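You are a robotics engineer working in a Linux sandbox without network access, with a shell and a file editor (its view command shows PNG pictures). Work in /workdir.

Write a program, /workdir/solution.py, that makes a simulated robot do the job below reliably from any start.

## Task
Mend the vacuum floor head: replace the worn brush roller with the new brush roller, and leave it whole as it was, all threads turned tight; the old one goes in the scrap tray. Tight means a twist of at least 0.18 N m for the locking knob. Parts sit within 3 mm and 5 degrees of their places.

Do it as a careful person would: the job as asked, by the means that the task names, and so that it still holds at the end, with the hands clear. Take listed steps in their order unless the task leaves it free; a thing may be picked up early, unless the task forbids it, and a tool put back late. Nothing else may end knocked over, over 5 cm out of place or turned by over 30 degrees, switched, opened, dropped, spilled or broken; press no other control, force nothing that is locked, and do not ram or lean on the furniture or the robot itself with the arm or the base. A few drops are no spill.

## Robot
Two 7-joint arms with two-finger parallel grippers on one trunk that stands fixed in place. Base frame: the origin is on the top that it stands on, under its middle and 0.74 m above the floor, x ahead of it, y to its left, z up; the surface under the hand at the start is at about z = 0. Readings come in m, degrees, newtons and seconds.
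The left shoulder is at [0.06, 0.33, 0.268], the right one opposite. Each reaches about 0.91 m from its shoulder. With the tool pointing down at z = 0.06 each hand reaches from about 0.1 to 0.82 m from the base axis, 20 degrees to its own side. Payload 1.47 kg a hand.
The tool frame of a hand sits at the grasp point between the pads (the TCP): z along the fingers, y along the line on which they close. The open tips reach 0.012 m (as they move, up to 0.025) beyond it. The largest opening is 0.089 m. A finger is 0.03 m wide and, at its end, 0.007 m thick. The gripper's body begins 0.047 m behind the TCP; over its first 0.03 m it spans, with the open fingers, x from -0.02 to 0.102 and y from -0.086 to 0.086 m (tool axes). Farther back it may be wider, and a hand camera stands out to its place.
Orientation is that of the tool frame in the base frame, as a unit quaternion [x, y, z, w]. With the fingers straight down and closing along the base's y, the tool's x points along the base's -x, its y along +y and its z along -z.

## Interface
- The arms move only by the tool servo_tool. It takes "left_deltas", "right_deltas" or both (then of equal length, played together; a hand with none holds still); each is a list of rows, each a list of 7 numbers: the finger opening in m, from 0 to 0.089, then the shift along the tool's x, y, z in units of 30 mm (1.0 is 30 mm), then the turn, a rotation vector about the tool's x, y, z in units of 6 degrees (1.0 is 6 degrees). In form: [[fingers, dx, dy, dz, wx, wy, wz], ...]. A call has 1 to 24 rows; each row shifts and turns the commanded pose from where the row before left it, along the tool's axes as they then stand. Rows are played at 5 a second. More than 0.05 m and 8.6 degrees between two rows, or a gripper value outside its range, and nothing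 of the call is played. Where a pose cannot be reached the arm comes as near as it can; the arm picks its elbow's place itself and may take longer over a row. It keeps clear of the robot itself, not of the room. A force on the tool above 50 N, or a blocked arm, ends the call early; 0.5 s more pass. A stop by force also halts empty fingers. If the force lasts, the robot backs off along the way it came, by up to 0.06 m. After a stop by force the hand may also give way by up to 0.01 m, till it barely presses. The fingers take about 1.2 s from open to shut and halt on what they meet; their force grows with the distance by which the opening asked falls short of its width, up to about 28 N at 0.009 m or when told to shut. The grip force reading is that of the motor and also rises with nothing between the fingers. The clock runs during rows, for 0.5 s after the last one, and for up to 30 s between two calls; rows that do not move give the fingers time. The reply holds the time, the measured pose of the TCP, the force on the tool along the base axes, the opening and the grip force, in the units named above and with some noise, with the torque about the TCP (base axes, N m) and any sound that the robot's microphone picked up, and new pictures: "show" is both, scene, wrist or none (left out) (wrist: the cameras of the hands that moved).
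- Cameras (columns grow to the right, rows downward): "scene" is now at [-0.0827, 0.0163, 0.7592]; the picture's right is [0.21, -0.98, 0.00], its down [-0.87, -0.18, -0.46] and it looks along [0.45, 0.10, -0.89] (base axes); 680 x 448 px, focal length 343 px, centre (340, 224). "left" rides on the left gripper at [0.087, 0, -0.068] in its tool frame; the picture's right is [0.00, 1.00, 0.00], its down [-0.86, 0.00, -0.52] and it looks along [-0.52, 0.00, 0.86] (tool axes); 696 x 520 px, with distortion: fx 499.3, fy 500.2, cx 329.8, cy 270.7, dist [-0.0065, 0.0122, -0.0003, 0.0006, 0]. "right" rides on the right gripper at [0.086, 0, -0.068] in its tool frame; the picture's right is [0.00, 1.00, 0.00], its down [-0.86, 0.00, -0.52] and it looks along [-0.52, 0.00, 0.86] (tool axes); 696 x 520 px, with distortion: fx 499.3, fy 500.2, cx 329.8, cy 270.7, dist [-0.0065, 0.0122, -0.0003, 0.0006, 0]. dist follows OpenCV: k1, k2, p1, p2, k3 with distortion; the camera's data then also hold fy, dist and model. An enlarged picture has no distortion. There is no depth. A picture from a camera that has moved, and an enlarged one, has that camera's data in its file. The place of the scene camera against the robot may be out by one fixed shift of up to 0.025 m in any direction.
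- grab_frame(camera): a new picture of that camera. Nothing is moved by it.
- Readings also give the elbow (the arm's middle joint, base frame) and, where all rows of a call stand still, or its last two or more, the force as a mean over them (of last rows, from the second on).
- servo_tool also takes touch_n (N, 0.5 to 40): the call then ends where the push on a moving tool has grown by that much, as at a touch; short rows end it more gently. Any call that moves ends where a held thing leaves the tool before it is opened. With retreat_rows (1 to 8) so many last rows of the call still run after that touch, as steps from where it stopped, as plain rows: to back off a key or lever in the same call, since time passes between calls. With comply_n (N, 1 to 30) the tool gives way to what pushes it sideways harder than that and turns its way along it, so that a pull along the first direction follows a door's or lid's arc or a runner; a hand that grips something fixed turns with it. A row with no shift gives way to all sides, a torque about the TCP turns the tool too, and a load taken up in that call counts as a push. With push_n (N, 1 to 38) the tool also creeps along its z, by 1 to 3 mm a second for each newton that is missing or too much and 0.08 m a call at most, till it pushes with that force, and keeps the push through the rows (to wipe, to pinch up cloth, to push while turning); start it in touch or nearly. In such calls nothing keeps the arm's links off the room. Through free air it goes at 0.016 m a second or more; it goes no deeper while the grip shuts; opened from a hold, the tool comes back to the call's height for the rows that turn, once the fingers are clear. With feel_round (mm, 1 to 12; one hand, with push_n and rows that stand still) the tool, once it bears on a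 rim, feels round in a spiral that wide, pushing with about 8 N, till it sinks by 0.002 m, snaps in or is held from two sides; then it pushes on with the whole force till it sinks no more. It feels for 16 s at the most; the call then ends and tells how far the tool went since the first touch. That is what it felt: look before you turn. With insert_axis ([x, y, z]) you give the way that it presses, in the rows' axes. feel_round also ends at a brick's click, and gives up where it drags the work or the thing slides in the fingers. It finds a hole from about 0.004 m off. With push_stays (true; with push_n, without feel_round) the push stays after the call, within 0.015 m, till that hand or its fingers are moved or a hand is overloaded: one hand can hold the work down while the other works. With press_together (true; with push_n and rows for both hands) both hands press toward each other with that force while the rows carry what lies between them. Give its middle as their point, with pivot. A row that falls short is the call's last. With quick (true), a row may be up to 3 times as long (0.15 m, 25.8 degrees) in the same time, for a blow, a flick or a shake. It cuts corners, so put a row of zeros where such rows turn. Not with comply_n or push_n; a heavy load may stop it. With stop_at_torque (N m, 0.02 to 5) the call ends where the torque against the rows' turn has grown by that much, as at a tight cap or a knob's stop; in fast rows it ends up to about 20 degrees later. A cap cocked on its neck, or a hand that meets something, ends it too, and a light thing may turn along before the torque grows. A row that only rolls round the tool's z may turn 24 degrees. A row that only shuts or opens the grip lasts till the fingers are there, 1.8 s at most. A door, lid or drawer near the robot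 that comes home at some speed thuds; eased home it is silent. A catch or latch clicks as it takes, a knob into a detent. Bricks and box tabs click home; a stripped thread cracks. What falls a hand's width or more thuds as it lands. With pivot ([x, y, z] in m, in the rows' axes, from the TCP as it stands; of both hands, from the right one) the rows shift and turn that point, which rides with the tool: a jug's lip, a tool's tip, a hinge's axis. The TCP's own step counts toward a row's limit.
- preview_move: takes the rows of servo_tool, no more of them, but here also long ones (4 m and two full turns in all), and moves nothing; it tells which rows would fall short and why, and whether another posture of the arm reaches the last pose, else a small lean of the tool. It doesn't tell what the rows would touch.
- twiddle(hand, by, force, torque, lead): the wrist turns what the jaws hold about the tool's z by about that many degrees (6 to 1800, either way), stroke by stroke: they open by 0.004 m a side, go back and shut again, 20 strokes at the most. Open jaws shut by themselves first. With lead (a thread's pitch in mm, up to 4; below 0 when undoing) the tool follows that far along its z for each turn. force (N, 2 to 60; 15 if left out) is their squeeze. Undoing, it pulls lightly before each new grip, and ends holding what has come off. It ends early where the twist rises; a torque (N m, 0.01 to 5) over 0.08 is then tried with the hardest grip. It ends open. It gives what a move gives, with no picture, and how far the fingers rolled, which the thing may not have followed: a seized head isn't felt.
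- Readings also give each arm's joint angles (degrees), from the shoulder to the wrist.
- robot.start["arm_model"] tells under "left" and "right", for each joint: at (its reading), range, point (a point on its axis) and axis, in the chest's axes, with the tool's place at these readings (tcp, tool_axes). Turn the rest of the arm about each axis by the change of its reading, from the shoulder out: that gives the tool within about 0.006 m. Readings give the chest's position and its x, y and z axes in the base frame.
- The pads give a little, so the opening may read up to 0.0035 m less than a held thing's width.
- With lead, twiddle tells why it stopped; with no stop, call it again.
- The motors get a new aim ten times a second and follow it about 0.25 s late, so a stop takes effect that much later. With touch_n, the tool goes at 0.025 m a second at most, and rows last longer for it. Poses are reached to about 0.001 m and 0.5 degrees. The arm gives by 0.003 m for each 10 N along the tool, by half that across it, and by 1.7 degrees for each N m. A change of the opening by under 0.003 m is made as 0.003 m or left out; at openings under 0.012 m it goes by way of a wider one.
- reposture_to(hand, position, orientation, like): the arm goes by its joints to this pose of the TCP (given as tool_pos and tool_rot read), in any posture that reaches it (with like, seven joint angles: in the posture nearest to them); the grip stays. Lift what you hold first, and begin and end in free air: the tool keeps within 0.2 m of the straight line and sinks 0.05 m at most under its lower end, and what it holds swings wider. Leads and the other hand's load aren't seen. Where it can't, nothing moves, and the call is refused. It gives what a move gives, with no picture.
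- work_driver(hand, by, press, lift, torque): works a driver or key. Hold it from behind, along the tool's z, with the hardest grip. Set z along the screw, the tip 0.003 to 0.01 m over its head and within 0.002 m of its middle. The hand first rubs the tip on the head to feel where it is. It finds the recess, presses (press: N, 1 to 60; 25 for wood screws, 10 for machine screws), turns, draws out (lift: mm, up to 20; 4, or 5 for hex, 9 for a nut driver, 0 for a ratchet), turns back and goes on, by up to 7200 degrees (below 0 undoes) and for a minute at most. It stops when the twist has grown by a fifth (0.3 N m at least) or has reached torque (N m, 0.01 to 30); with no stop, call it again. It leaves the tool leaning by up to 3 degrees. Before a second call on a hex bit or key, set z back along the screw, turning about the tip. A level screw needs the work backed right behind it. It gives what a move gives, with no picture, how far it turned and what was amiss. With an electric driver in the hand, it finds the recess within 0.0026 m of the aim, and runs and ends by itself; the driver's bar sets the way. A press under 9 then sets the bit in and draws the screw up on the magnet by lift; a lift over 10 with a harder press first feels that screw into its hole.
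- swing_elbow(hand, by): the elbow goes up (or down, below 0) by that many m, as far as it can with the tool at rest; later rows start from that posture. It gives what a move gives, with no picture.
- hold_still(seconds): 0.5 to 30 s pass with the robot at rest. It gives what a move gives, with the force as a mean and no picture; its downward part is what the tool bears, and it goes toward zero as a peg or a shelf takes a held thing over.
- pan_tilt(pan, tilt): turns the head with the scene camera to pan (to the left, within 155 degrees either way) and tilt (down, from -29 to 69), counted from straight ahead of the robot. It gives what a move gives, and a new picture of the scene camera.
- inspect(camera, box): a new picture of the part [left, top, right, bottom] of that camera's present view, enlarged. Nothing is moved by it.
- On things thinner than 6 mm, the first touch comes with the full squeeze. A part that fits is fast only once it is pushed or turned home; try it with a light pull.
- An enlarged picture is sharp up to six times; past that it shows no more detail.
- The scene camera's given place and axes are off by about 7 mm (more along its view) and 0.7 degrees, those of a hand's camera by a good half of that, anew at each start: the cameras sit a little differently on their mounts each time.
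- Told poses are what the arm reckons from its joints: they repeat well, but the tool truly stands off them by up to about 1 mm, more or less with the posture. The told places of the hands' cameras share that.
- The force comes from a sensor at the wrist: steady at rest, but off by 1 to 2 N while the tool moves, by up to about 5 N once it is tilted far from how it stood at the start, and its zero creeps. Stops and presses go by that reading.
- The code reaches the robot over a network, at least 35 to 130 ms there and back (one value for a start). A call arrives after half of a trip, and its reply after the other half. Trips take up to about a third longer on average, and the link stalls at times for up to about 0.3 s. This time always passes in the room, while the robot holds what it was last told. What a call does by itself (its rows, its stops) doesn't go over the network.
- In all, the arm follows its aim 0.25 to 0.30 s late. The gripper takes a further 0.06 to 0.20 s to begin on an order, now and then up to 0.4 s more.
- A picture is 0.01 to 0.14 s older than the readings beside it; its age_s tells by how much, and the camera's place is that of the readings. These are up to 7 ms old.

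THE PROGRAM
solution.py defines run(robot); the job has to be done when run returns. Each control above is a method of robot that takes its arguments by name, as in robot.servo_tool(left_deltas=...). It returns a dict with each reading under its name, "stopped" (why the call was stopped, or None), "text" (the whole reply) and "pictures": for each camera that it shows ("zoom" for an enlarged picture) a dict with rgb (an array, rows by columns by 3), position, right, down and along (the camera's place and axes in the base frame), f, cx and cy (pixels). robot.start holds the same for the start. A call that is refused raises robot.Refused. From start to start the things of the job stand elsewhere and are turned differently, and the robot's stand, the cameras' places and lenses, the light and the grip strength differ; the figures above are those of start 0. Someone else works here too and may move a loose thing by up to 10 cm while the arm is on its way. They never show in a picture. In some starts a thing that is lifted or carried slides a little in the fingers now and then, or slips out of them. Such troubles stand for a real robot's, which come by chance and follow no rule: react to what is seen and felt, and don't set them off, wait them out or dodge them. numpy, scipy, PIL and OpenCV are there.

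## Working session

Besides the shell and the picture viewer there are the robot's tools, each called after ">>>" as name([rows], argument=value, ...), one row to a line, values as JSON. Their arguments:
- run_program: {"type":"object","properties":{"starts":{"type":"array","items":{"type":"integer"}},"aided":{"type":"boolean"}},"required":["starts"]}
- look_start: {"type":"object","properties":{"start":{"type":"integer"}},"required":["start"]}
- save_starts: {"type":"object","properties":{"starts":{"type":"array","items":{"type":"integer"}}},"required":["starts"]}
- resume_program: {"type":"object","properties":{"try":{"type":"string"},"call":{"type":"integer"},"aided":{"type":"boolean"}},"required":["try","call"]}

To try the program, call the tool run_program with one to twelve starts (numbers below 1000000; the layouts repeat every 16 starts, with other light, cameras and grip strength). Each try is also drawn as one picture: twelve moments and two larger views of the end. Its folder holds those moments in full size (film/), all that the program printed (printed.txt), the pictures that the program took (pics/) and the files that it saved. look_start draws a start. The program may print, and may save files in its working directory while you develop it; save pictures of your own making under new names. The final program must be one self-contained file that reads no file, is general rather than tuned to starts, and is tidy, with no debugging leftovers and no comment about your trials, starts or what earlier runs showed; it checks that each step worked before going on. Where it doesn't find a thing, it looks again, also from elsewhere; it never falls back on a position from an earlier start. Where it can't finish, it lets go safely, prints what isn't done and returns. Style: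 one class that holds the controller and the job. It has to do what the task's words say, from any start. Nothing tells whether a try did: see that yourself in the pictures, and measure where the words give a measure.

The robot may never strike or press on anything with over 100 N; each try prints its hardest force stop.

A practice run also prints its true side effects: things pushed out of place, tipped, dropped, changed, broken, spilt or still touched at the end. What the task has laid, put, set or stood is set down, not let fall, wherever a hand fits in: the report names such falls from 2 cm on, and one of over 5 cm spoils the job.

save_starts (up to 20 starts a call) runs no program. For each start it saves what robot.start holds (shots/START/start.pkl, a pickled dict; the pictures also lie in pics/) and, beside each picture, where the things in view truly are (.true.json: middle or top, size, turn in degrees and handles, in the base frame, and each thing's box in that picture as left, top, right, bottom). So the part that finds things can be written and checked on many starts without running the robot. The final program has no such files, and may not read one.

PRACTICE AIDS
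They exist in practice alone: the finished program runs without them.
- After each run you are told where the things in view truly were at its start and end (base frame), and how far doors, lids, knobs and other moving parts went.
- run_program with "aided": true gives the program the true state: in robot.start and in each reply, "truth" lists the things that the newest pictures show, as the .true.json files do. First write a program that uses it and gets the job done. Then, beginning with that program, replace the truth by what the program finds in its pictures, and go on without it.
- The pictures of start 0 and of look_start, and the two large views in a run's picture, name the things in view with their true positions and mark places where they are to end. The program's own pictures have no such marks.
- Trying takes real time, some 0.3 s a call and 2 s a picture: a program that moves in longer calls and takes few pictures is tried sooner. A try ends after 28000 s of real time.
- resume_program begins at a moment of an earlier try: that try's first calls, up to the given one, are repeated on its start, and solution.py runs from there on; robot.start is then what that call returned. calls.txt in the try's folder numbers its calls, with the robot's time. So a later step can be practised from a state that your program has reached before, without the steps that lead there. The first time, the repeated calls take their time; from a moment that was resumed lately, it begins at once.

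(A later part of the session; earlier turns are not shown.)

```bash
cd /workdir && wc -l dev/sight.py dev/job.py dev/log.py && cat dev/build.sh && sed -n 1,420p dev/job.py
```

```text
  327 dev/sight.py
  760 dev/job.py
   92 dev/log.py
 1179 total
if [ "$1" = final ]; then cat dev/sight.py dev/job.py > solution.py; else cat dev/sight.py dev/job.py dev/log.py $1 > solution.py; fi; python3 -c "import solution"


# --------------------------------------------------------------------------------------------------- the robot

FLIP = np.diag([-1.0, 1.0, -1.0, 1.0])      # between a hand's pose and the robot's tool frame
SIDE = {"left": 1, "right": -1}
SHOULDER = {hand: np.array([0.06, 0.33 * side]) for hand, side in SIDE.items()}
REST = {hand: frame(0.39, 0.47 * side, 0.42, 180, 20) for hand, side in SIDE.items()}
WRIST = 0.247                               # from the TCP up to the wrist
HAND = patch((-0.11, -0.07), (0.03, 0.07))  # the gripper's body and its camera, from above
FINGERS = np.array([[0, -0.023, 0], [0, 0.023, 0]])
SWING = patch((-0.10, -0.055), (0.12, 0.055))  # the room for tipping a knob
OPEN = 0.089
CARRY, HOVER = 0.10, 0.17                   # heights of the TCP on its way, with and without a load
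DEEPEST = 0.0455                            # with the TCP any lower, the fingers land on the roller trough's walls
STROKE = 144                                # the wrist turns a knob from this far on one side to the other
LEAD = 0.001 / 360                          # the studs' thread, m a degree
UNTHREADED = 0.0063                         # a knob's height over its seat when it only rests on the thread
TIGHT, TIGHT_ENOUGH = 0.30, 0.26            # N m
GIVE = 0.0004                               # the arm's give along the tool, m a newton
FLAT, LOOSE = (0.02, 0.02, 0, 10, 0, 0), (0.02, 0.02, 0.01, 10, 10, 10)
WEAK, FOUND, SURE = 0.2, 0.33, 0.55         # matches of a fit
ON_FACE = dict(shape=KNOB, lying=0.0, grips=frame(z=[0.0305]), turns=range(0, 360, 15), axes=(1, 1, 1, 0, 0, 0),
               jolts=frame(x=[0]))
ON_RIM = dict(shape=KNOB_ON_RIM, lying=0.0125, grips=frame(z=[0.0235]), turns=(0, 180), axes=(1, 1, 1, 1, 0, 0),
              jolts=frame(yaw=[0, 45, 90, 135]))


class FloorHeadRepair:
    """One hand works at a time. A step that goes wrong raises RuntimeError; it is then tried again from wherever
    the things have got to."""

    def __init__(self, robot):
        self.robot, self.reading = robot, robot.start
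        self.hand, self.aim, self.opening, self.held = None, None, OPEN, None
        self.unloaded = self.untwisted = 0.0
        self.fix = {hand: np.zeros(6) for hand in SIDE}
        self.bare, self.headroom = np.ones((2, *GRID.shape[:2]))
        self.blocked = []                   # (hand, point) where a finger couldn't go in this step

        self.head = self.thing("floor head", SHELL)
        self.tray = self.thing("scrap tray", TRAY)
        self.plate = self.thing("sole plate", SOLE, seat=frame(), lying=-0.028, width=0.012, opening=0.032,
                                grips=frame(x=-0.012, z=0.060, yaw=[0, 180]))
        self.knobs = [self.thing(f"{name} locking knob", **ON_FACE, postures=(ON_FACE, ON_RIM), is_knob=True,
                                 seat=frame(y=0.05 * s, z=0.032), width=0.025, opening=0.038, upside_down=False)
                      for name, s in zip(("first", "second"), SIDES)]
        self.worn, self.new = (
            self.thing(f"{name} brush roller", shape, seat=frame(x=-0.075, z=0.026, yaw=90), lying=0.018,
                       width=0.036, opening=0.044, leeway=0.01, grips=frame(x=[-0.045, -0.07], z=0.0165),
                       turns=(0, 180), rolls=(0, -9, 9, -16, 16), axes=(1, 1, 1, 1, 1, 0),
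                       jolts=frame(x=[0, -0.012, 0.012, -0.026, 0.026, -0.045, 0.045]))
            for name, shape in (("worn", WORN_ROLLER), ("new", NEW_ROLLER)))
        self.new.mounted, self.new.slack = False, LOOSE
        self.things = [self.head, self.tray, self.worn, self.new, self.plate, *self.knobs]

    @staticmethod
    def thing(name, shape, **traits):
        """seat: its place on the head. lying: its origin's height on the table. grips: hand poses in its own frame.
        turns, rolls: angles at which it is the same. axes: the shifts and turns that show in its outline.
        jolts: further starts for a fit. in_hand: its pose in the hand. lost: its pose is a guess."""
        corners = np.vstack([corners for _, corners in shape])
        usual = dict(name=name, shape=shape, cover=patch(corners.min(0)[:2], corners.max(0)[:2]), seat=None, lying=0.0,
                     turns=(0,), rolls=(0,), axes=1, jolts=frame(x=[0]), slack=FLAT, leeway=0.003, postures=({},),
                     is_knob=False, pose=None, in_hand=None, lost=False, mounted="seat" in traits)
        return SimpleNamespace(**{**usual, **traits})

    # ------------------------------------------------------------------------------------------------- the job

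    def run(self):
        steps = [("find the head, the new roller and the tray", self.find_all, None),
                 *((f"calibrate the {hand} camera", self.calibrate, hand) for hand in SIDE),
                 *((f"take off the {knob.name}", self.take_off, knob) for knob in self.knobs),
                 ("take off the sole plate", self.take_off, self.plate),
                 ("put the worn roller in the scrap tray", self.scrap, self.worn),
                 ("lay the new roller in its seats", self.seat_roller, self.new),
                 ("put the sole plate back", self.seat_plate, self.plate),
                 *((f"screw the {knob.name} on tight", self.screw_on, knob) for knob in self.knobs)]
        while steps and self.attempt(*steps[0]):
            steps.pop(0)
        self.attempt("move the hands clear", self.use, None)
        print("Not done: " + "; ".join(name for name, *_ in steps) if steps else "The floor head is mended.")

    def attempt(self, name, step, subject, tries=12):
        self.blocked = []
        for _ in range(tries):
            try:
                for thing in self.things:
                    if thing.lost and subject:
                        self.seek(thing)
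                step(subject)
                return True
            except (RuntimeError, self.robot.Refused) as trouble:
                print(f"While trying to {name}: {trouble}")
                self.let_go()
        return False

    def find_all(self, _):
        views = self.survey()
        for thing in (self.head, self.new, self.tray):
            if not self.search(views, thing):
                raise RuntimeError(f"the {thing.name} is not to be seen")
        self.map_table(views)

    def take_off(self, part):
        self.use(self.best_hand(self.head, part) if part.is_knob else self.spot_for_plate()[0])
        self.pick(part)
        if part.mounted and part.is_knob:
            self.unscrew(part)
        self.lift(part)
        self.park(part)

    def scrap(self, part):
        ends = apply(relative(self.tray.pose, self.place_of(part)), np.array([[-0.1, 0, 0], [0.1, 0, 0]]))
        if (abs(ends) < (0.13, 0.03, 0.03)).all():
            return
        self.fetch(part, self.tray)
        goal = self.hover(part, self.tray, frame(z=0.022))
        if self.lower(goal, 0.03) > 0.008:
            raise RuntimeError("the roller is caught on the tray's rim")
        self.release(part.opening)
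        self.confirm(part, self.tray, frame(z=0.022), (0.025, 0.025, 0))

    def seat_roller(self, part):
        self.fetch(part, self.head)
        goal = self.hover(part, self.head, raised(part.seat, 0.0035))
        if all(self.lower(goal @ frame(x=0.0013 * n), 0.025, beyond=0) > 0.007 for n in (0, 1, -1, 2, -2)):
            raise RuntimeError("the roller doesn't go into its seats")
        self.release(part.opening)
        self.confirm(part, self.head, part.seat, (0.004, 0.004, 0.005))
        part.mounted = True

    def seat_plate(self, part):
        self.fetch(part, self.head)
        goal = self.hover(part, self.head, part.seat)
        if self.lower(goal, 0.025) > 0.003 and self.feel_for_hole(goal) > 0.004:
            raise RuntimeError("the plate doesn't find its studs")
        self.release(part.opening)
        self.confirm(part, self.head, part.seat, (0.002, 0.002, 0.0025))
        part.mounted = True

    # ------------------------------------------------------------------------------------------------- threads

    def unscrew(self, knob):
        """Turns the gripped knob until a light pull finds it free."""
        stud, turned, tight = self.aim[:3, 3].copy(), 0, True
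        for _ in range(14):
            if tight:
                for force in (12, 13, 14):
                    self.bear(-20, force)
                self.ease()
            start = self.twist()
            tight = tight and self.turn(-24, 6) or self.turn(-STROKE - self.twist(), 24)
            turned += start - self.twist()
            if not tight and not self.is_threaded():
                return
            self.regrip(knob, stud + (0, 0, min(turned * LEAD, UNTHREADED)), STROKE)
        raise RuntimeError("it doesn't come off its stud")

    def start_thread(self, knob):
        """Sets the knob on its stud and keeps hold of it until it has taken the thread."""
        if knob.upside_down or knob.shape is KNOB_ON_RIM:
            self.turn_over(knob)
        self.fetch(knob, self.head)
        goal = self.hover(knob, self.head, raised(knob.seat, UNTHREADED))
        if self.lower(goal, 0.022) > 0.002 and self.feel_for_hole(goal) > 0.004:
            raise RuntimeError("it doesn't find its stud")
        self.bear(0, 4)
        self.turn(STROKE - self.twist(), 12)
        self.bear(0, 0)
        if not self.is_threaded():
            knob.upside_down = True
            raise RuntimeError("it doesn't take the thread")
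        knob.mounted, self.held = True, None

    def screw_on(self, knob):
        """Runs the knob down on the plate and twists it tight."""
        if knob.mounted:
            self.use(self.best_hand(self.head, knob))
            self.pick(knob, -STROKE)
        else:
            self.start_thread(knob)
        stud = np.r_[self.aim[:2, 3], (knob.seat @ knob.grips[0])[2, 3]]
        for _ in range(14):
            if self.turn(STROKE - self.twist(), 12):
                if self.twist() > STROKE - 60:
                    self.regrip(knob, stud, 0)
                if self.twist_tight():
                    break
            self.regrip(knob, stud, -STROKE)
        else:
            raise RuntimeError("it doesn't get tight")
        self.release(knob.opening)
        self.confirm(knob, self.head, knob.seat, (0, 0, 0.002))

    def twist_tight(self):
        """Turns on in small steps and tells whether two of them took the full torque."""
        torques = [0.0, 0.0]
        while sorted(torques)[-2] < TIGHT and len(torques) < 22:
            self.bear(3, 10 + len(torques) / 2)
            torques.append(self.read("moment")[2] - self.untwisted)
        self.ease()
        return sorted(torques)[-2] >= TIGHT_ENOUGH

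    def along_thread(self, start, angle, step):
        """Poses that turn the hand with the knob, clockwise from above if angle is positive."""
        turns = np.linspace(0, angle, int(abs(angle) / step * 0.999) + 2)[1:]
        return list(start @ frame(z=-turns * LEAD, yaw=-turns))

    def turn(self, angle, step):
        """Turns a knob that runs freely. Tells whether it has come up against something."""
        return self.follow(self.along_thread(self.aim, angle, step), stop_at_torque=0.1)

    def bear(self, angle, force):
        """Turns slowly while pressing on the knob with that force, which keeps the head from turning along."""
        pressed = raised(self.aim, GIVE * np.clip(self.read("contact_force")[2] - self.unloaded - force, -14, 2))
        self.follow([pressed] + self.along_thread(pressed, angle, 4))

    def ease(self):
        self.follow([level(self.aim, self.pose()[2, 3])] * 2)

    def is_threaded(self):
        """Pulls lightly on the knob."""
        start = self.aim
        stopped = self.follow(line(start, raised(start, 0.005), 0.001), touch_n=2.5)
        if stopped or self.read("contact_force")[2] < self.unloaded - 1.5:
            self.follow([start])
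            return True
        return False

    def regrip(self, knob, place, twist):
        """Lets go of the knob, turns the wrist back to that twist and grips again with the TCP at that place."""
        self.set_opening(0.036)
        start, back = frame(*place, angles(self.aim)[0]), twist - self.twist()
        self.follow([start, *start @ frame(yaw=-np.linspace(0, back, int(abs(back) / 23.9) + 2)[1:])])
        self.move(self.aim, within=0.001)
        self.grip(knob)

    def twist(self):
        """The last joint's angle, counted clockwise from above."""
        return -SIDE[self.hand] * self.read("joint angles")[6]

    # ------------------------------------------------------------------------------------ picking and placing

    def fetch(self, part, base):
        """Takes the part up in a hand that can bring it to base, by way of the table if neither hand reaches both."""
        hand = self.best_hand(part, base)
        if self.stretch(hand, part) > 0.3:
            self.use(self.best_hand(part))
            self.pick(part)
            self.lift(part)
            self.park(part, near=(part.pose[:2, 3] + base.pose[:2, 3]) / 2)
            hand = self.best_hand(part, base)
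        self.use(hand)
        self.pick(part)
        self.lift(part)

    def turn_over(self, knob):
        """Tips a knob that has tumbled from its rim onto a face, or from one face by way of its rim onto the other."""
        back, forward = (frame(pitch=pitch) @ frame(z=0.0235) for pitch in (-20, 62))
        hand, spot = self.free_spot(self.free_cells(knob), SWING, [back, forward, frame(x=WRIST)], knob.pose[:2, 3],
                                    self.hands_for(knob))
        self.use(hand)
        self.pick(knob)
        self.lift(knob)
        self.set_down(knob, level(spot, knob.lying))
        knob.lost, knob.upside_down = True, False
        for middle in (0.008, 0.0135)[knob.shape is KNOB_ON_RIM:]:
            self.lower(raised(spot, middle) @ back, 0.03, beyond=0)
            self.grip(knob)
            self.move(raised(self.aim, 0.04))
            self.move(raised(spot, 0.05) @ forward)
            self.lower(raised(spot, 0.0135) @ forward, 0.015)
            self.release(knob.opening)
            self.move(raised(spot, 0.07))
        self.seek(knob)
        if knob.shape is KNOB_ON_RIM:
            raise RuntimeError("it stays on its rim")

    def pick(self, part, twist=STROKE):
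        """Closes the fingers on the part, looking again at each stage of the way in case it has been moved.
        A knob on its stud is gripped with the wrist at that twist."""
        base = self.head if part.mounted else part
        symmetry, grip = self.choose_grip(part, twist)
        self.set_opening(OPEN, wait=False)
        self.travel(self.vantage(self.place_of(part) @ symmetry @ grip, HOVER + 0.02), tidy=True)
        self.track(base, self.look(), FLAT)
        self.set_opening(part.opening, wait=False)
        self.move(raised(self.place_of(part) @ symmetry @ grip, 0.05))
        self.track(base, self.look(), base.slack)
        goal = at_least(self.place_of(part) @ symmetry @ grip, DEEPEST * part.mounted)
        short = self.lower(goal, 0.03, beyond=0)
        if short > 0.006:
            self.shun(goal)
            raise RuntimeError(f"the fingers meet something beside the {part.name}")
        if short > 0.001:
            self.move(raised(self.aim, 0.001))
        self.track(base, self.look(), base.slack)
        self.unloaded, self.untwisted = self.read("mean force")[2], self.read("moment")[2]
        part.in_hand = relative(self.pose(), self.place_of(part) @ symmetry)
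        if apart(part.in_hand, np.linalg.inv(grip))[0] > part.leeway + short:
            raise RuntimeError(f"the {part.name} has been moved")
        self.grip(part)
        _, pitch, roll = angles(part.in_hand)
        part.in_hand = frame(part.in_hand[0, 3], 0, part.in_hand[2, 3], -angles(grip)[0], pitch, roll)

    def choose_grip(self, part, twist):
        """The way of taking the part that suits the arm best and keeps the hand and fingers off other things."""
        place = self.place_of(part)
        if part.mounted and part.is_knob:
            return frame(yaw=self.heading(place[:2, 3]) - 180 - twist - angles(place)[0]), part.grips[0]
        ways = [(frame(yaw=turn, roll=roll), grip, abs(roll) / 8 + 20 * abs(grip[0, 3]))
                for turn in part.turns for roll in part.rolls[:1 if part.mounted else None] for grip in part.grips]
        poses = np.array([place @ symmetry @ grip for symmetry, grip, _ in ways])
        costs = self.cost(poses) + [extra for *_, extra in ways]
        footprint = patch((-0.018, -part.opening / 2 - 0.016), (0.018, part.opening / 2 + 0.016))
        costs += 10 * (read_map(self.free_cells(part), apply(poses, footprint)) == 0).mean(1)
        if part is self.plate:
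            costs += self.cost(self.head.pose @ np.array([grip for _, grip, _ in ways]))
        return ways[np.argmin(costs)][:2]

    def grip(self, part):
        self.set_opening(0)
        if abs(self.read("finger_gap") - part.width) > 0.004:
            self.head.lost, part.lost = part.mounted, True
            raise RuntimeError(f"the fingers didn't close on the {part.name}")

    def lift(self, part):
        """Takes the gripped part up, or leaves it where it is if it drags anything along."""
        start, mounted = self.aim, part.mounted
        part.pose, part.mounted, self.held = self.place_of(part), False, part
        caught = self.follow(line(start, raised(start, 0.025), 0.005), touch_n=4.5)
        if caught or self.read("contact_force")[2] < self.unloaded - 3.5:
            part.mounted, self.held = mounted, None
            self.follow(line(self.aim, start, 0.005), touch_n=8)
            raise RuntimeError(f"the {part.name} is caught")
        self.move(at_least(self.aim, CARRY))

    def hover(self, part, base, seat):
        """Carries the held part over its seat on base and looks at both. Gives the hand's pose that puts it there."""
        goals = base.pose @ seat @ frame(yaw=list(part.turns)) @ np.linalg.inv(part.in_hand)
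        best = np.argmin(self.cost(goals) + part.is_knob * self.bearing(goals)[2] / 5)
        goal, way = goals[best], frame(yaw=part.turns[best])
        self.travel(self.vantage(goal, *((HOVER, -0.03) if part is self.plate else (CARRY + 0.02, 0.04))))
        view = self.look()
        if not self.track_held(view):
            raise RuntimeError(f"the {part.name} lies badly in the fingers")
        self.track(base, view, FLAT)
        goal = base.pose @ seat @ way @ np.linalg.inv(part.in_hand)
        self.move(level(goal, CARRY + 0.01))
        return goal

    def park(self, part, near=None):
        """Sets the held part down on a free spot of the table."""
        near, free = self.pose()[:2, 3] if near is None else near, self.free_cells(part)
        if part.is_knob and self.worn.mounted:
            mark(free, self.plate.cover, self.spot_for_plate()[1], 0)
        cover = part.cover * (2.4 if part.is_knob else 1)
        _, spot = self.free_spot(free, cover, [np.linalg.inv(part.in_hand)], near, {self.hand: 0})
        self.set_down(part, level(spot, part.lying))

    def spot_for_plate(self):
        plate = self.plate
        return self.free_spot(self.free_cells(plate), plate.cover, plate.grips[:1], self.head.pose[:2, 3], self.hands_for(plate))

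    def set_down(self, part, place):
        self.travel(level(place @ np.linalg.inv(part.in_hand), CARRY))
        self.track_held(self.look())
        if self.lower(place @ np.linalg.inv(part.in_hand), 0.04, beyond=0.008) > 0.005:
            mark(self.bare, part.cover / 2, place, 0)
            raise RuntimeError("the spot isn't free")
        self.release(part.opening)
        part.pose = place

    def free_cells(self, part):
        """The cells of bare table on which nothing but the part lies now."""
        free = self.bare.copy()
        for thing in self.things:
            if thing is not part and thing is not self.held and not thing.mounted:
                mark(free, thing.cover, thing.pose, 0)
        return free

    def free_spot(self, free, cover, grips, near, hands):
        """The nearest pose at which the cover has room on the free cells and one of the hands, each with a cost of
        its own, reaches the grips well. Gives that hand and the pose."""
        room = distance_map(free)
        cells = GRID[::4, ::4][room[::4, ::4] > 0.01]
        poses = np.vstack([frame(*cells.T, 0, yaw) for yaw in range(0, 360, 15)])
        margin, headroom = (read_map(distances, apply(poses, cover)).min(1) for distances in (room, self.headroom))
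        held = poses @ grips[0]
        bother = 10 * np.linalg.norm(held[:, :2, 3] - near, axis=1) + abs(wrap(angles(held)[0] - angles(self.aim)[0])) / 180
        bother += 150 * np.maximum(0.025 - margin, 0) + 80 * np.maximum(0.06 - headroom, 0)
        choices = []
        for hand, extra in hands.items():
            arm = copy.copy(self)
            arm.hand = hand
            usable = (margin > 0.006) & (sum(arm.strain(poses @ grip) for grip in grips) < 8)
            if usable.any():
                costs = extra + bother[usable] + sum(arm.cost(poses[usable] @ grip) for grip in grips)
                choices.append((costs.min(), hand, poses[usable][costs.argmin()]))
        if not choices:
            raise RuntimeError("there is no room on the table")
        return min(choices)[1:]

    def lower(self, goal, guard, beyond=0.003):
        """Goes down to goal, feeling for a touch from the guard height on. Gives how far above goal it ended."""
        self.move(raised(goal, guard))
        self.follow(line(self.aim, raised(goal, -beyond), 0.003), touch_n=3)
        return self.pose()[2, 3] - goal[2, 3]

    def feel_for_hole(self, goal):
        """Lets the held part feel its way over the stud. Gives how far above goal it ended."""
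        self.follow([self.aim] * 3, push_n=6, feel_round=4)
        return self.aim[2, 3] - goal[2, 3]

    def release(self, opening):
        if self.held:
            self.held.pose, self.held = self.pose() @ self.held.in_hand, None
        self.set_opening(opening)
        self.move(raised(self.aim, 0.04), 0.015)
```

```bash
cd /workdir && sed -n 420,760p dev/job.py
```

```text
        self.move(raised(self.aim, 0.04), 0.015)

    def let_go(self):
        """After trouble: sets down what is held, on a free spot or else where it is, and raises the hand."""
        for way_out in (self.set_aside, self.set_aside, self.set_down_here, self.rise):
            try:
                if self.hand and (self.held or way_out == self.rise):
                    way_out()
            except (RuntimeError, self.robot.Refused) as trouble:
                print(f"While letting go: {trouble}")

    def set_aside(self):
        self.park(self.held)

    def set_down_here(self):
        self.held.lost = True
        self.lower(level(self.aim, 0.026), self.aim[2, 3] - 0.026, beyond=0)
        self.release(self.held.opening)

    def rise(self):
        self.held = None
        self.set_opening(min(self.read("finger_gap") + 0.01, OPEN))
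        self.aim = self.pose()
        goal = at_least(self.aim, HOVER)
        self.follow(line(self.aim, goal, 0.02))
        if not self.is_at(goal):
            self.reposture(frame(*(0.7 * goal[:2, 3] + 0.3 * REST[self.hand][:2, 3]), HOVER + 0.03, angles(goal)[0]))

    # ------------------------------------------------------------------------------------------------- looking

    def look(self):
        self.follow([self.aim] * 2, show="wrist")
        return make_view(self.reading["pictures"][self.hand], self.pose(), self.read("finger_gap"), self.fix[self.hand])

    def look_at(self, point, twist, distance, aside=0.0):
        """A view of the point from that distance with the wrist at about that twist."""
        turns, pitches, sides = np.array(list(itertools.product((0, -25, 25), (0, 10, 20, -8), SIDES))).T
        poses = (frame(*point, self.heading(point[:2]) - 180 - twist + turns, pitches)
                 @ frame(0.087 - 0.44 * distance, aside * sides, 0.9 * distance - 0.068))
        self.set_opening(OPEN, wait=False)
        self.travel(poses[np.argmin(self.cost(poses) + abs(turns) / 40 + abs(pitches - 5) / 20 - sides / 2)])
        return self.look()

    def vantage(self, goal, height, back=0.04):
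        """A pose over goal, set back as far as there is room, so that the camera sees what lies under the hand."""
        poses = level(goal, height) @ frame(x=[-back, -back / 2, 0])
        return poses[np.argmin(self.cost(poses) + (0, 3, 8))]

    def survey(self):
        """Views of the whole table, from somewhat different places each time."""
        views, shift = [], np.random.default_rng(int(self.reading["time_s"])).uniform(-0.03, 0.03)
        for hand, y in (("right", 0.47), ("left", 0.08), ("left", 0.27), ("left", 0.47), ("right", 0.27), ("right", 0.08)):
            self.use(hand)
            self.move(at_least(self.aim, 0.33))
            self.travel(frame(0.39 + shift, SIDE[hand] * y, 0.45, 180, 20), tidy=True)
            views.append(self.look())
        return views

    def map_table(self, views):
        """bare: the cells of free table. headroom: each cell's distance from anything taller than the head."""
        self.bare, low = np.zeros((2, *GRID.shape[:2]), np.uint8)
        for view in views:
            table, contrast = split_table(view)
            wood = cv2.morphologyEx(np.uint8(contrast[..., 1] > 0.25), cv2.MORPH_OPEN, np.ones((27, 27)))
            for cells, image, height in ((self.bare, table, 0.0), (low, table | wood, 0.07)):
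                laid, shown = from_above(view, image, height)
                cells |= laid & shown
        for thing in (self.head, self.tray, self.new):
            mark(low, np.vstack([corners for _, corners in thing.shape]), thing.pose, 1)
        low = cv2.morphologyEx(cv2.morphologyEx(low, cv2.MORPH_CLOSE, np.ones((9, 9))), cv2.MORPH_OPEN, np.ones((9, 9)))
        for foot in (*SHOULDER.values(), (0, 0)):
            distance = np.linalg.norm(GRID - foot, axis=2)
            low[distance < 0.065] = self.bare[distance < 0.1] = 0
        self.headroom = distance_map(low)

    def place_of(self, thing):
        """Where the thing is; of the poses at which a round one looks the same, the most upright."""
        pose = self.head.pose @ thing.seat if thing.mounted else thing.pose
        yaw, pitch, _ = angles(pose)
        if thing.is_knob:
            return frame(*pose[:3, 3], yaw)
        return frame(*pose[:3, 3], yaw, pitch) if len(thing.rolls) > 1 else pose

    def shape_of(self, thing):
        if thing is not self.head:
            return thing.shape
        return SHELL + (SOLE_RIM + SOLE if self.plate.mounted else STUDS) + [
            solid for knob in self.knobs if knob.mounted for solid in placed(KNOB, knob.seat)]

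    def fit_thing(self, views, thing, start, slack, **options):
        """Fits the thing in its surroundings: the loose parts come in front of the head and the tray."""
        if self.held:
            self.held.pose = self.pose() @ self.held.in_hand
        others = [other for other in self.things if other is not thing and other.pose is not None and not other.mounted
                  and (other.seat is None) != (thing.seat is None)]
        others += [part for part in (self.worn, self.new) if part.mounted and thing.is_knob]
        solids = [solid for other in others for solid in placed(self.shape_of(other), self.place_of(other))]
        behind, before = ([], solids) if thing.seat is None else (solids, [])
        return fit(views, self.shape_of(thing), start, np.multiply(slack, thing.axes), behind, before, **options)

    def best_fit(self, views, thing, start, slack):
        """Fits the thing from start and, unless that is good, with a wider reach from each of its jolts."""
        pose, match = self.fit_thing(views, thing, start, slack)
        for jolt in thing.jolts:
            if match < 0.7:
                wider = self.fit_thing(views, thing, start @ jolt, slack, reaches=(36, 18, 8, 4))
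                pose, match = max((pose, match), wider, key=lambda result: result[1])
        return pose, match

    def track(self, thing, view, slack):
        """Brings the thing's pose up to date. It must be about where it was; if just there, a weak match will do."""
        pose, match = self.best_fit([view], thing, thing.pose, slack)
        thing.lost = match < (FOUND if apart(pose, thing.pose)[0] > 0.003 else WEAK)
        if thing.lost:
            raise RuntimeError(f"the {thing.name} isn't where it was")
        thing.pose = pose

    def track_held(self, view):
        """Notes it if the held part has slid in the fingers."""
        part = self.held
        pose, match = self.best_fit([view], part, self.pose() @ part.in_hand, (0.01, 0.001, 0.01, 0, 5, 0))
        in_hand = relative(self.pose(), pose)
        distance, angle = apart(part.in_hand, in_hand)
        if match > SURE and (distance > 0.002 or angle > 1.5):
            part.in_hand = in_hand
        return match > WEAK

    def confirm(self, part, base, seat, tolerance):
        """Checks from above that the part that was just let go lies in its seat, along the axes with a tolerance."""
        part.lost = True
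        self.set_opening(OPEN, wait=False)
        self.move(self.vantage(self.aim, HOVER + 0.02))
        view = self.look()
        self.track(base, view, FLAT)
        pose, match = self.best_fit([view], part, base.pose @ seat, (*tolerance, 5, 0, 0))
        if match < FOUND or (abs(relative(base.pose @ seat, pose)[:3, 3]) > np.add(tolerance, 1e-6)).any():
            raise RuntimeError(f"the {part.name} doesn't sit in its place")
        part.pose, part.lost = base.pose @ seat, False

    def seek(self, thing):
        """Looks for a thing round where it was, then over the whole table."""
        self.use(self.best_hand(thing))
        views = [self.look_at(np.r_[self.place_of(thing)[:2, 3], 0.02], twist, 0.36) for twist in (-40, 40)]
        if not self.search(views, thing) and not self.search(self.survey(), thing):
            raise RuntimeError(f"the {thing.name} is not to be seen")
        if thing.seat is not None:
            x, y, z = abs(relative(self.head.pose @ thing.seat, thing.pose)[:3, 3])
            thing.mounted = max(x, y) < 0.004 and z < (0.009 if thing.is_knob else 0.004)

    def search(self, views, thing):
        """Finds the thing anywhere in the views, lying on the table or on the head."""
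        heights, slack = ((0,), FLAT) if thing.seat is None else ((0, 0.03), LOOSE)
        results = []
        for posture in thing.postures:
            vars(thing).update(posture)
            starts = [start for height in heights
                      for start in candidates(views, self.shape_of(thing), thing.lying + height, self.headroom > 0)]
            if thing.lost:
                starts.append(thing.pose if thing.seat is None else self.head.pose @ thing.seat)
            results += [(*self.best_fit(views, thing, start, slack), posture) for start in starts]
        for twin in self.knobs:
            if thing.is_knob and twin is not thing:
                results = [result for result in results if apart(result[0], self.place_of(twin))[0] > 0.015]
        pose, match, posture = max(results, key=lambda result: result[1] - 0.15 * (result[2] is ON_RIM), default=(None, 0, None))
        if match >= FOUND:
            vars(thing).update(posture, pose=pose, lost=False)
        return match >= FOUND

    def calibrate(self, hand):
        """Finds where the hand's camera truly sits, from views of the head from four sides."""
        if self.stretch(hand, self.head) > 0.27:
            return
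        self.use(hand)
        point = apply(self.head.pose, np.array([[-0.035, 0, 0.03]]))[0]
        views = [self.look_at(point, *place)
                 for place in ((-130, 0.28, 0.07), (-45, 0.21, -0.05), (45, 0.28, -0.07), (130, 0.21, 0.05))]
        self.head.pose, match = self.fit_thing(views, self.head, self.head.pose, FLAT, reaches=(24, 14, 7, 4, 4), calibrate=True)
        if match < 0.62:
            self.head.lost, self.fix[hand][:] = True, 0
            raise RuntimeError("the views of the head don't agree")

    # -------------------------------------------------------------------------------------------------- moving

    def best_hand(self, *things):
        return min(SIDE, key=lambda hand: sum(self.stretch(hand, thing) for thing in things))

    def hands_for(self, thing):
        """The hands that reach the thing, each with a cost."""
        return {hand: 20 * self.stretch(hand, thing) for hand in SIDE
                if self.stretch(hand, thing) < 0.25 or hand == self.best_hand(thing)}

    def stretch(self, hand, thing):
        """How far the thing lies from the middle of the hand's range; more near the other arm and after failures."""
        place = self.place_of(thing)[:2, 3]
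        own, other = np.linalg.norm(place - SHOULDER[hand] * [[1, 1], [1, -1]], axis=1)
        failures = sum(which == hand and np.linalg.norm(place - spot) < 0.12 for which, spot in self.blocked)
        return abs(own - 0.44) + 4 * max(0.22 - other, 0) + 0.03 * failures

    def shun(self, pose):
        self.blocked += [(self.hand, finger[:2]) for finger in apply(pose, FINGERS)]

    def use(self, hand):
        """Makes this the working hand, after the other one has gone up and aside."""
        if hand == self.hand:
            return
        if self.hand:
            self.set_opening(OPEN, wait=False)
            self.travel(REST[self.hand], tidy=True)
        self.hand, self.opening = hand, OPEN
        self.aim = self.pose() if hand else None

    def heading(self, place):
        away = place - SHOULDER[self.hand]
        return np.degrees(np.arctan2(away[..., 1], away[..., 0]))

    def bearing(self, poses):
        """The wrist's distance and heading from the shoulder, and its twist, with the arm in its plain posture."""
        wrist = poses[..., :2, 3] + WRIST * poses[..., :2, 2]
        heading = self.heading(wrist)
        return np.linalg.norm(wrist - SHOULDER[self.hand], axis=-1), heading, wrap(heading - angles(poses)[0] - 180)

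    def strain(self, poses):
        radius, heading, twist = self.bearing(poses)
        tcp, camera = poses[..., :2, 3], poses[..., :2, 3] - 0.087 * poses[..., :2, 0]
        other_arm, trunk = (np.minimum(np.linalg.norm(tcp - foot, axis=-1), np.linalg.norm(camera - foot, axis=-1) + 0.05)
                            for foot in (SHOULDER[self.hand] * (1, -1), 0))
        excess = [(0.25 - radius) / 0.025, (radius - 0.6) / 0.04, (abs(twist) - 110) / 15, (abs(heading) - 100) / 10,
                  (0.28 - other_arm) / 0.02, (0.19 - trunk) / 0.025]
        fingers = apply(poses, FINGERS)[..., :2]
        blocked = sum((np.linalg.norm(fingers - spot, axis=-1) < 0.012).sum(-1) for _, spot in self.blocked)
        return (np.maximum(excess, 0) ** 2).sum(0) + 15 * blocked

    def cost(self, poses, clearance=0.025):
        """How badly each pose suits the arm, and how much of the hand and its load comes near tall things."""
        cover = np.vstack([HAND, apply(self.held.in_hand, self.held.cover)]) if self.held else HAND
        return self.strain(poses) + np.maximum(1 - read_map(self.headroom, apply(poses, cover)) / clearance, 0).sum(1)

    def travel(self, goal, tidy=False):
        """Goes up, across and down to goal. With tidy the arm is brought back to its plain posture on the way."""
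        height = CARRY if self.held else HOVER
        start, end = (at_least(pose, height) for pose in (self.aim, goal))
        self.move(start)
        self.follow(self.route(start, end))
        if tidy or not self.held and not self.is_at(end):
            self.reposture(end)
        self.move(goal)

    def route(self, start, end):
        """The best of some bent ways across, turning early or late, and always the way round that the wrist allows."""
        (_, heading_a, twist_a), (_, heading_b, twist_b) = self.bearing(start), self.bearing(end)
        a, b = (np.r_[pose[:3, 3], angles(pose)] for pose in (start, end))
        b[3] = a[3] + (heading_b - heading_a) - (twist_b - twist_a)
        t = np.linspace(0, 1, 25)[:, None]
        ways = []
        for bend in itertools.product((0, -0.08, 0.08, -0.16, 0.16), repeat=2):
            places = a[:3] + t * (b[:3] - a[:3]) + 4 * t * (1 - t) * np.r_[bend, 0]
            for share in (t, np.clip(2 * t, 0, 1), np.clip(2 * t - 1, 0, 1), np.clip(3 * t - 1, 0, 1)):
                poses = frame(*places.T, *(a[3:] + share * (b[3:] - a[3:])).T)
                ways.append((self.cost(poses, 0.05).mean() + 4 * np.linalg.norm(bend) + 0.1 * (share is not t), poses))
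        poses = min(ways, key=lambda way: way[0])[1]
        fine = [pose for before, after in zip(poses, poses[1:]) for pose in line(before, after, 0.006, 1.5)]
        path = [start]
        for pose, following in zip(fine, fine[1:]):
            distance, angle = apart(path[-1], following)
            if distance > (0.025 if self.held else 0.04) or angle > 8.4:
                path.append(pose)
        return path[1:] + [end]

    def reposture(self, pose):
        """Goes to the pose in the arm's plain posture; after a failure, with the elbow out to one side or the other."""
        _, heading, twist = self.bearing(pose)
        elbow = (0, -60, 60)[len(self.blocked) // len(FINGERS) % 3]
        plain = [-SIDE[self.hand] * float(heading) - elbow, 0, elbow, 120, 0, 60, -SIDE[self.hand] * float(twist)]
        turn = Rotation.from_matrix((pose @ FLIP)[:3, :3]).as_quat().tolist()
        try:
            self.reading = self.robot.reposture_to(hand=self.hand, position=pose[:3, 3].tolist(), orientation=turn, like=plain)
        except self.robot.Refused:
            return
        self.aim = self.pose() if self.reading["stopped"] else pose
        if self.reading["stopped"]:
            raise RuntimeError(self.reading["stopped"])

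    def move(self, goal, step=0.025, within=0.002):
        """A straight move through free air, made good if the hand doesn't arrive. High up, near the goal will do."""
        for tolerance in (within, 0.002, 0.002):
            if not np.allclose(self.aim, goal, atol=1e-6):
                self.follow(line(self.aim, goal, step))
            if not self.is_at(goal, tolerance):
                self.follow([goal] * 2)
            if self.is_at(goal, tolerance):
                return
            if np.linalg.norm(self.read("contact_force")) > 5:
                raise RuntimeError("the hand is held up on its way")
            self.aim = self.pose()
        if self.aim[2, 3] < CARRY - 0.005 or apart(self.aim, goal)[0] > 0.05:
            self.shun(goal)
            raise RuntimeError("the hand doesn't get there")

    def is_at(self, goal, tolerance=0.002):
        distance, angle = apart(self.pose(), goal)
        return distance < tolerance and angle < 1

    def set_opening(self, opening, wait=True):
        self.opening = opening
        if wait:
            self.follow([self.aim])

    def follow(self, poses, **options):
        """Plays a row to each pose. Tells whether a touch or torque that was asked for ended it early."""
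        for first in range(0, len(poses), 24):
            rows = []
            for pose in poses[first:first + 24]:
                step = relative(self.aim @ FLIP, pose @ FLIP)
                turn = Rotation.from_matrix(step[:3, :3]).as_rotvec(degrees=True)
                rows.append(np.r_[self.opening, step[:3, 3] / 0.03, turn / 6].round(6).tolist())
                self.aim = pose
            self.reading = self.robot.servo_tool(**{f"{self.hand}_deltas": rows}, **options)
            stop = self.reading["stopped"]
            if stop or "push_n" in options:
                self.aim = self.pose()
            if self.held and (self.read("finger_gap") < self.held.width - 0.005 or "left the tool" in (stop or "")):
                part, self.held = self.held, None
                part.pose, part.lost = self.pose() @ part.in_hand, True
                raise RuntimeError(f"the {part.name} slipped out of the fingers")
            if stop and not options.keys() & {"touch_n", "stop_at_torque", "feel_round"}:
                raise RuntimeError(stop)
            if stop:
                return True
        return False

    def read(self, name):
        return self.reading[f"{self.hand}_{name}"]

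    def pose(self):
        tool = frame(*self.read("tool_pos"))
        tool[:3, :3] = Rotation.from_quat(self.read("tool_rot")).as_matrix()
        return tool @ FLIP


def run(robot):
    FloorHeadRepair(robot).run()
```

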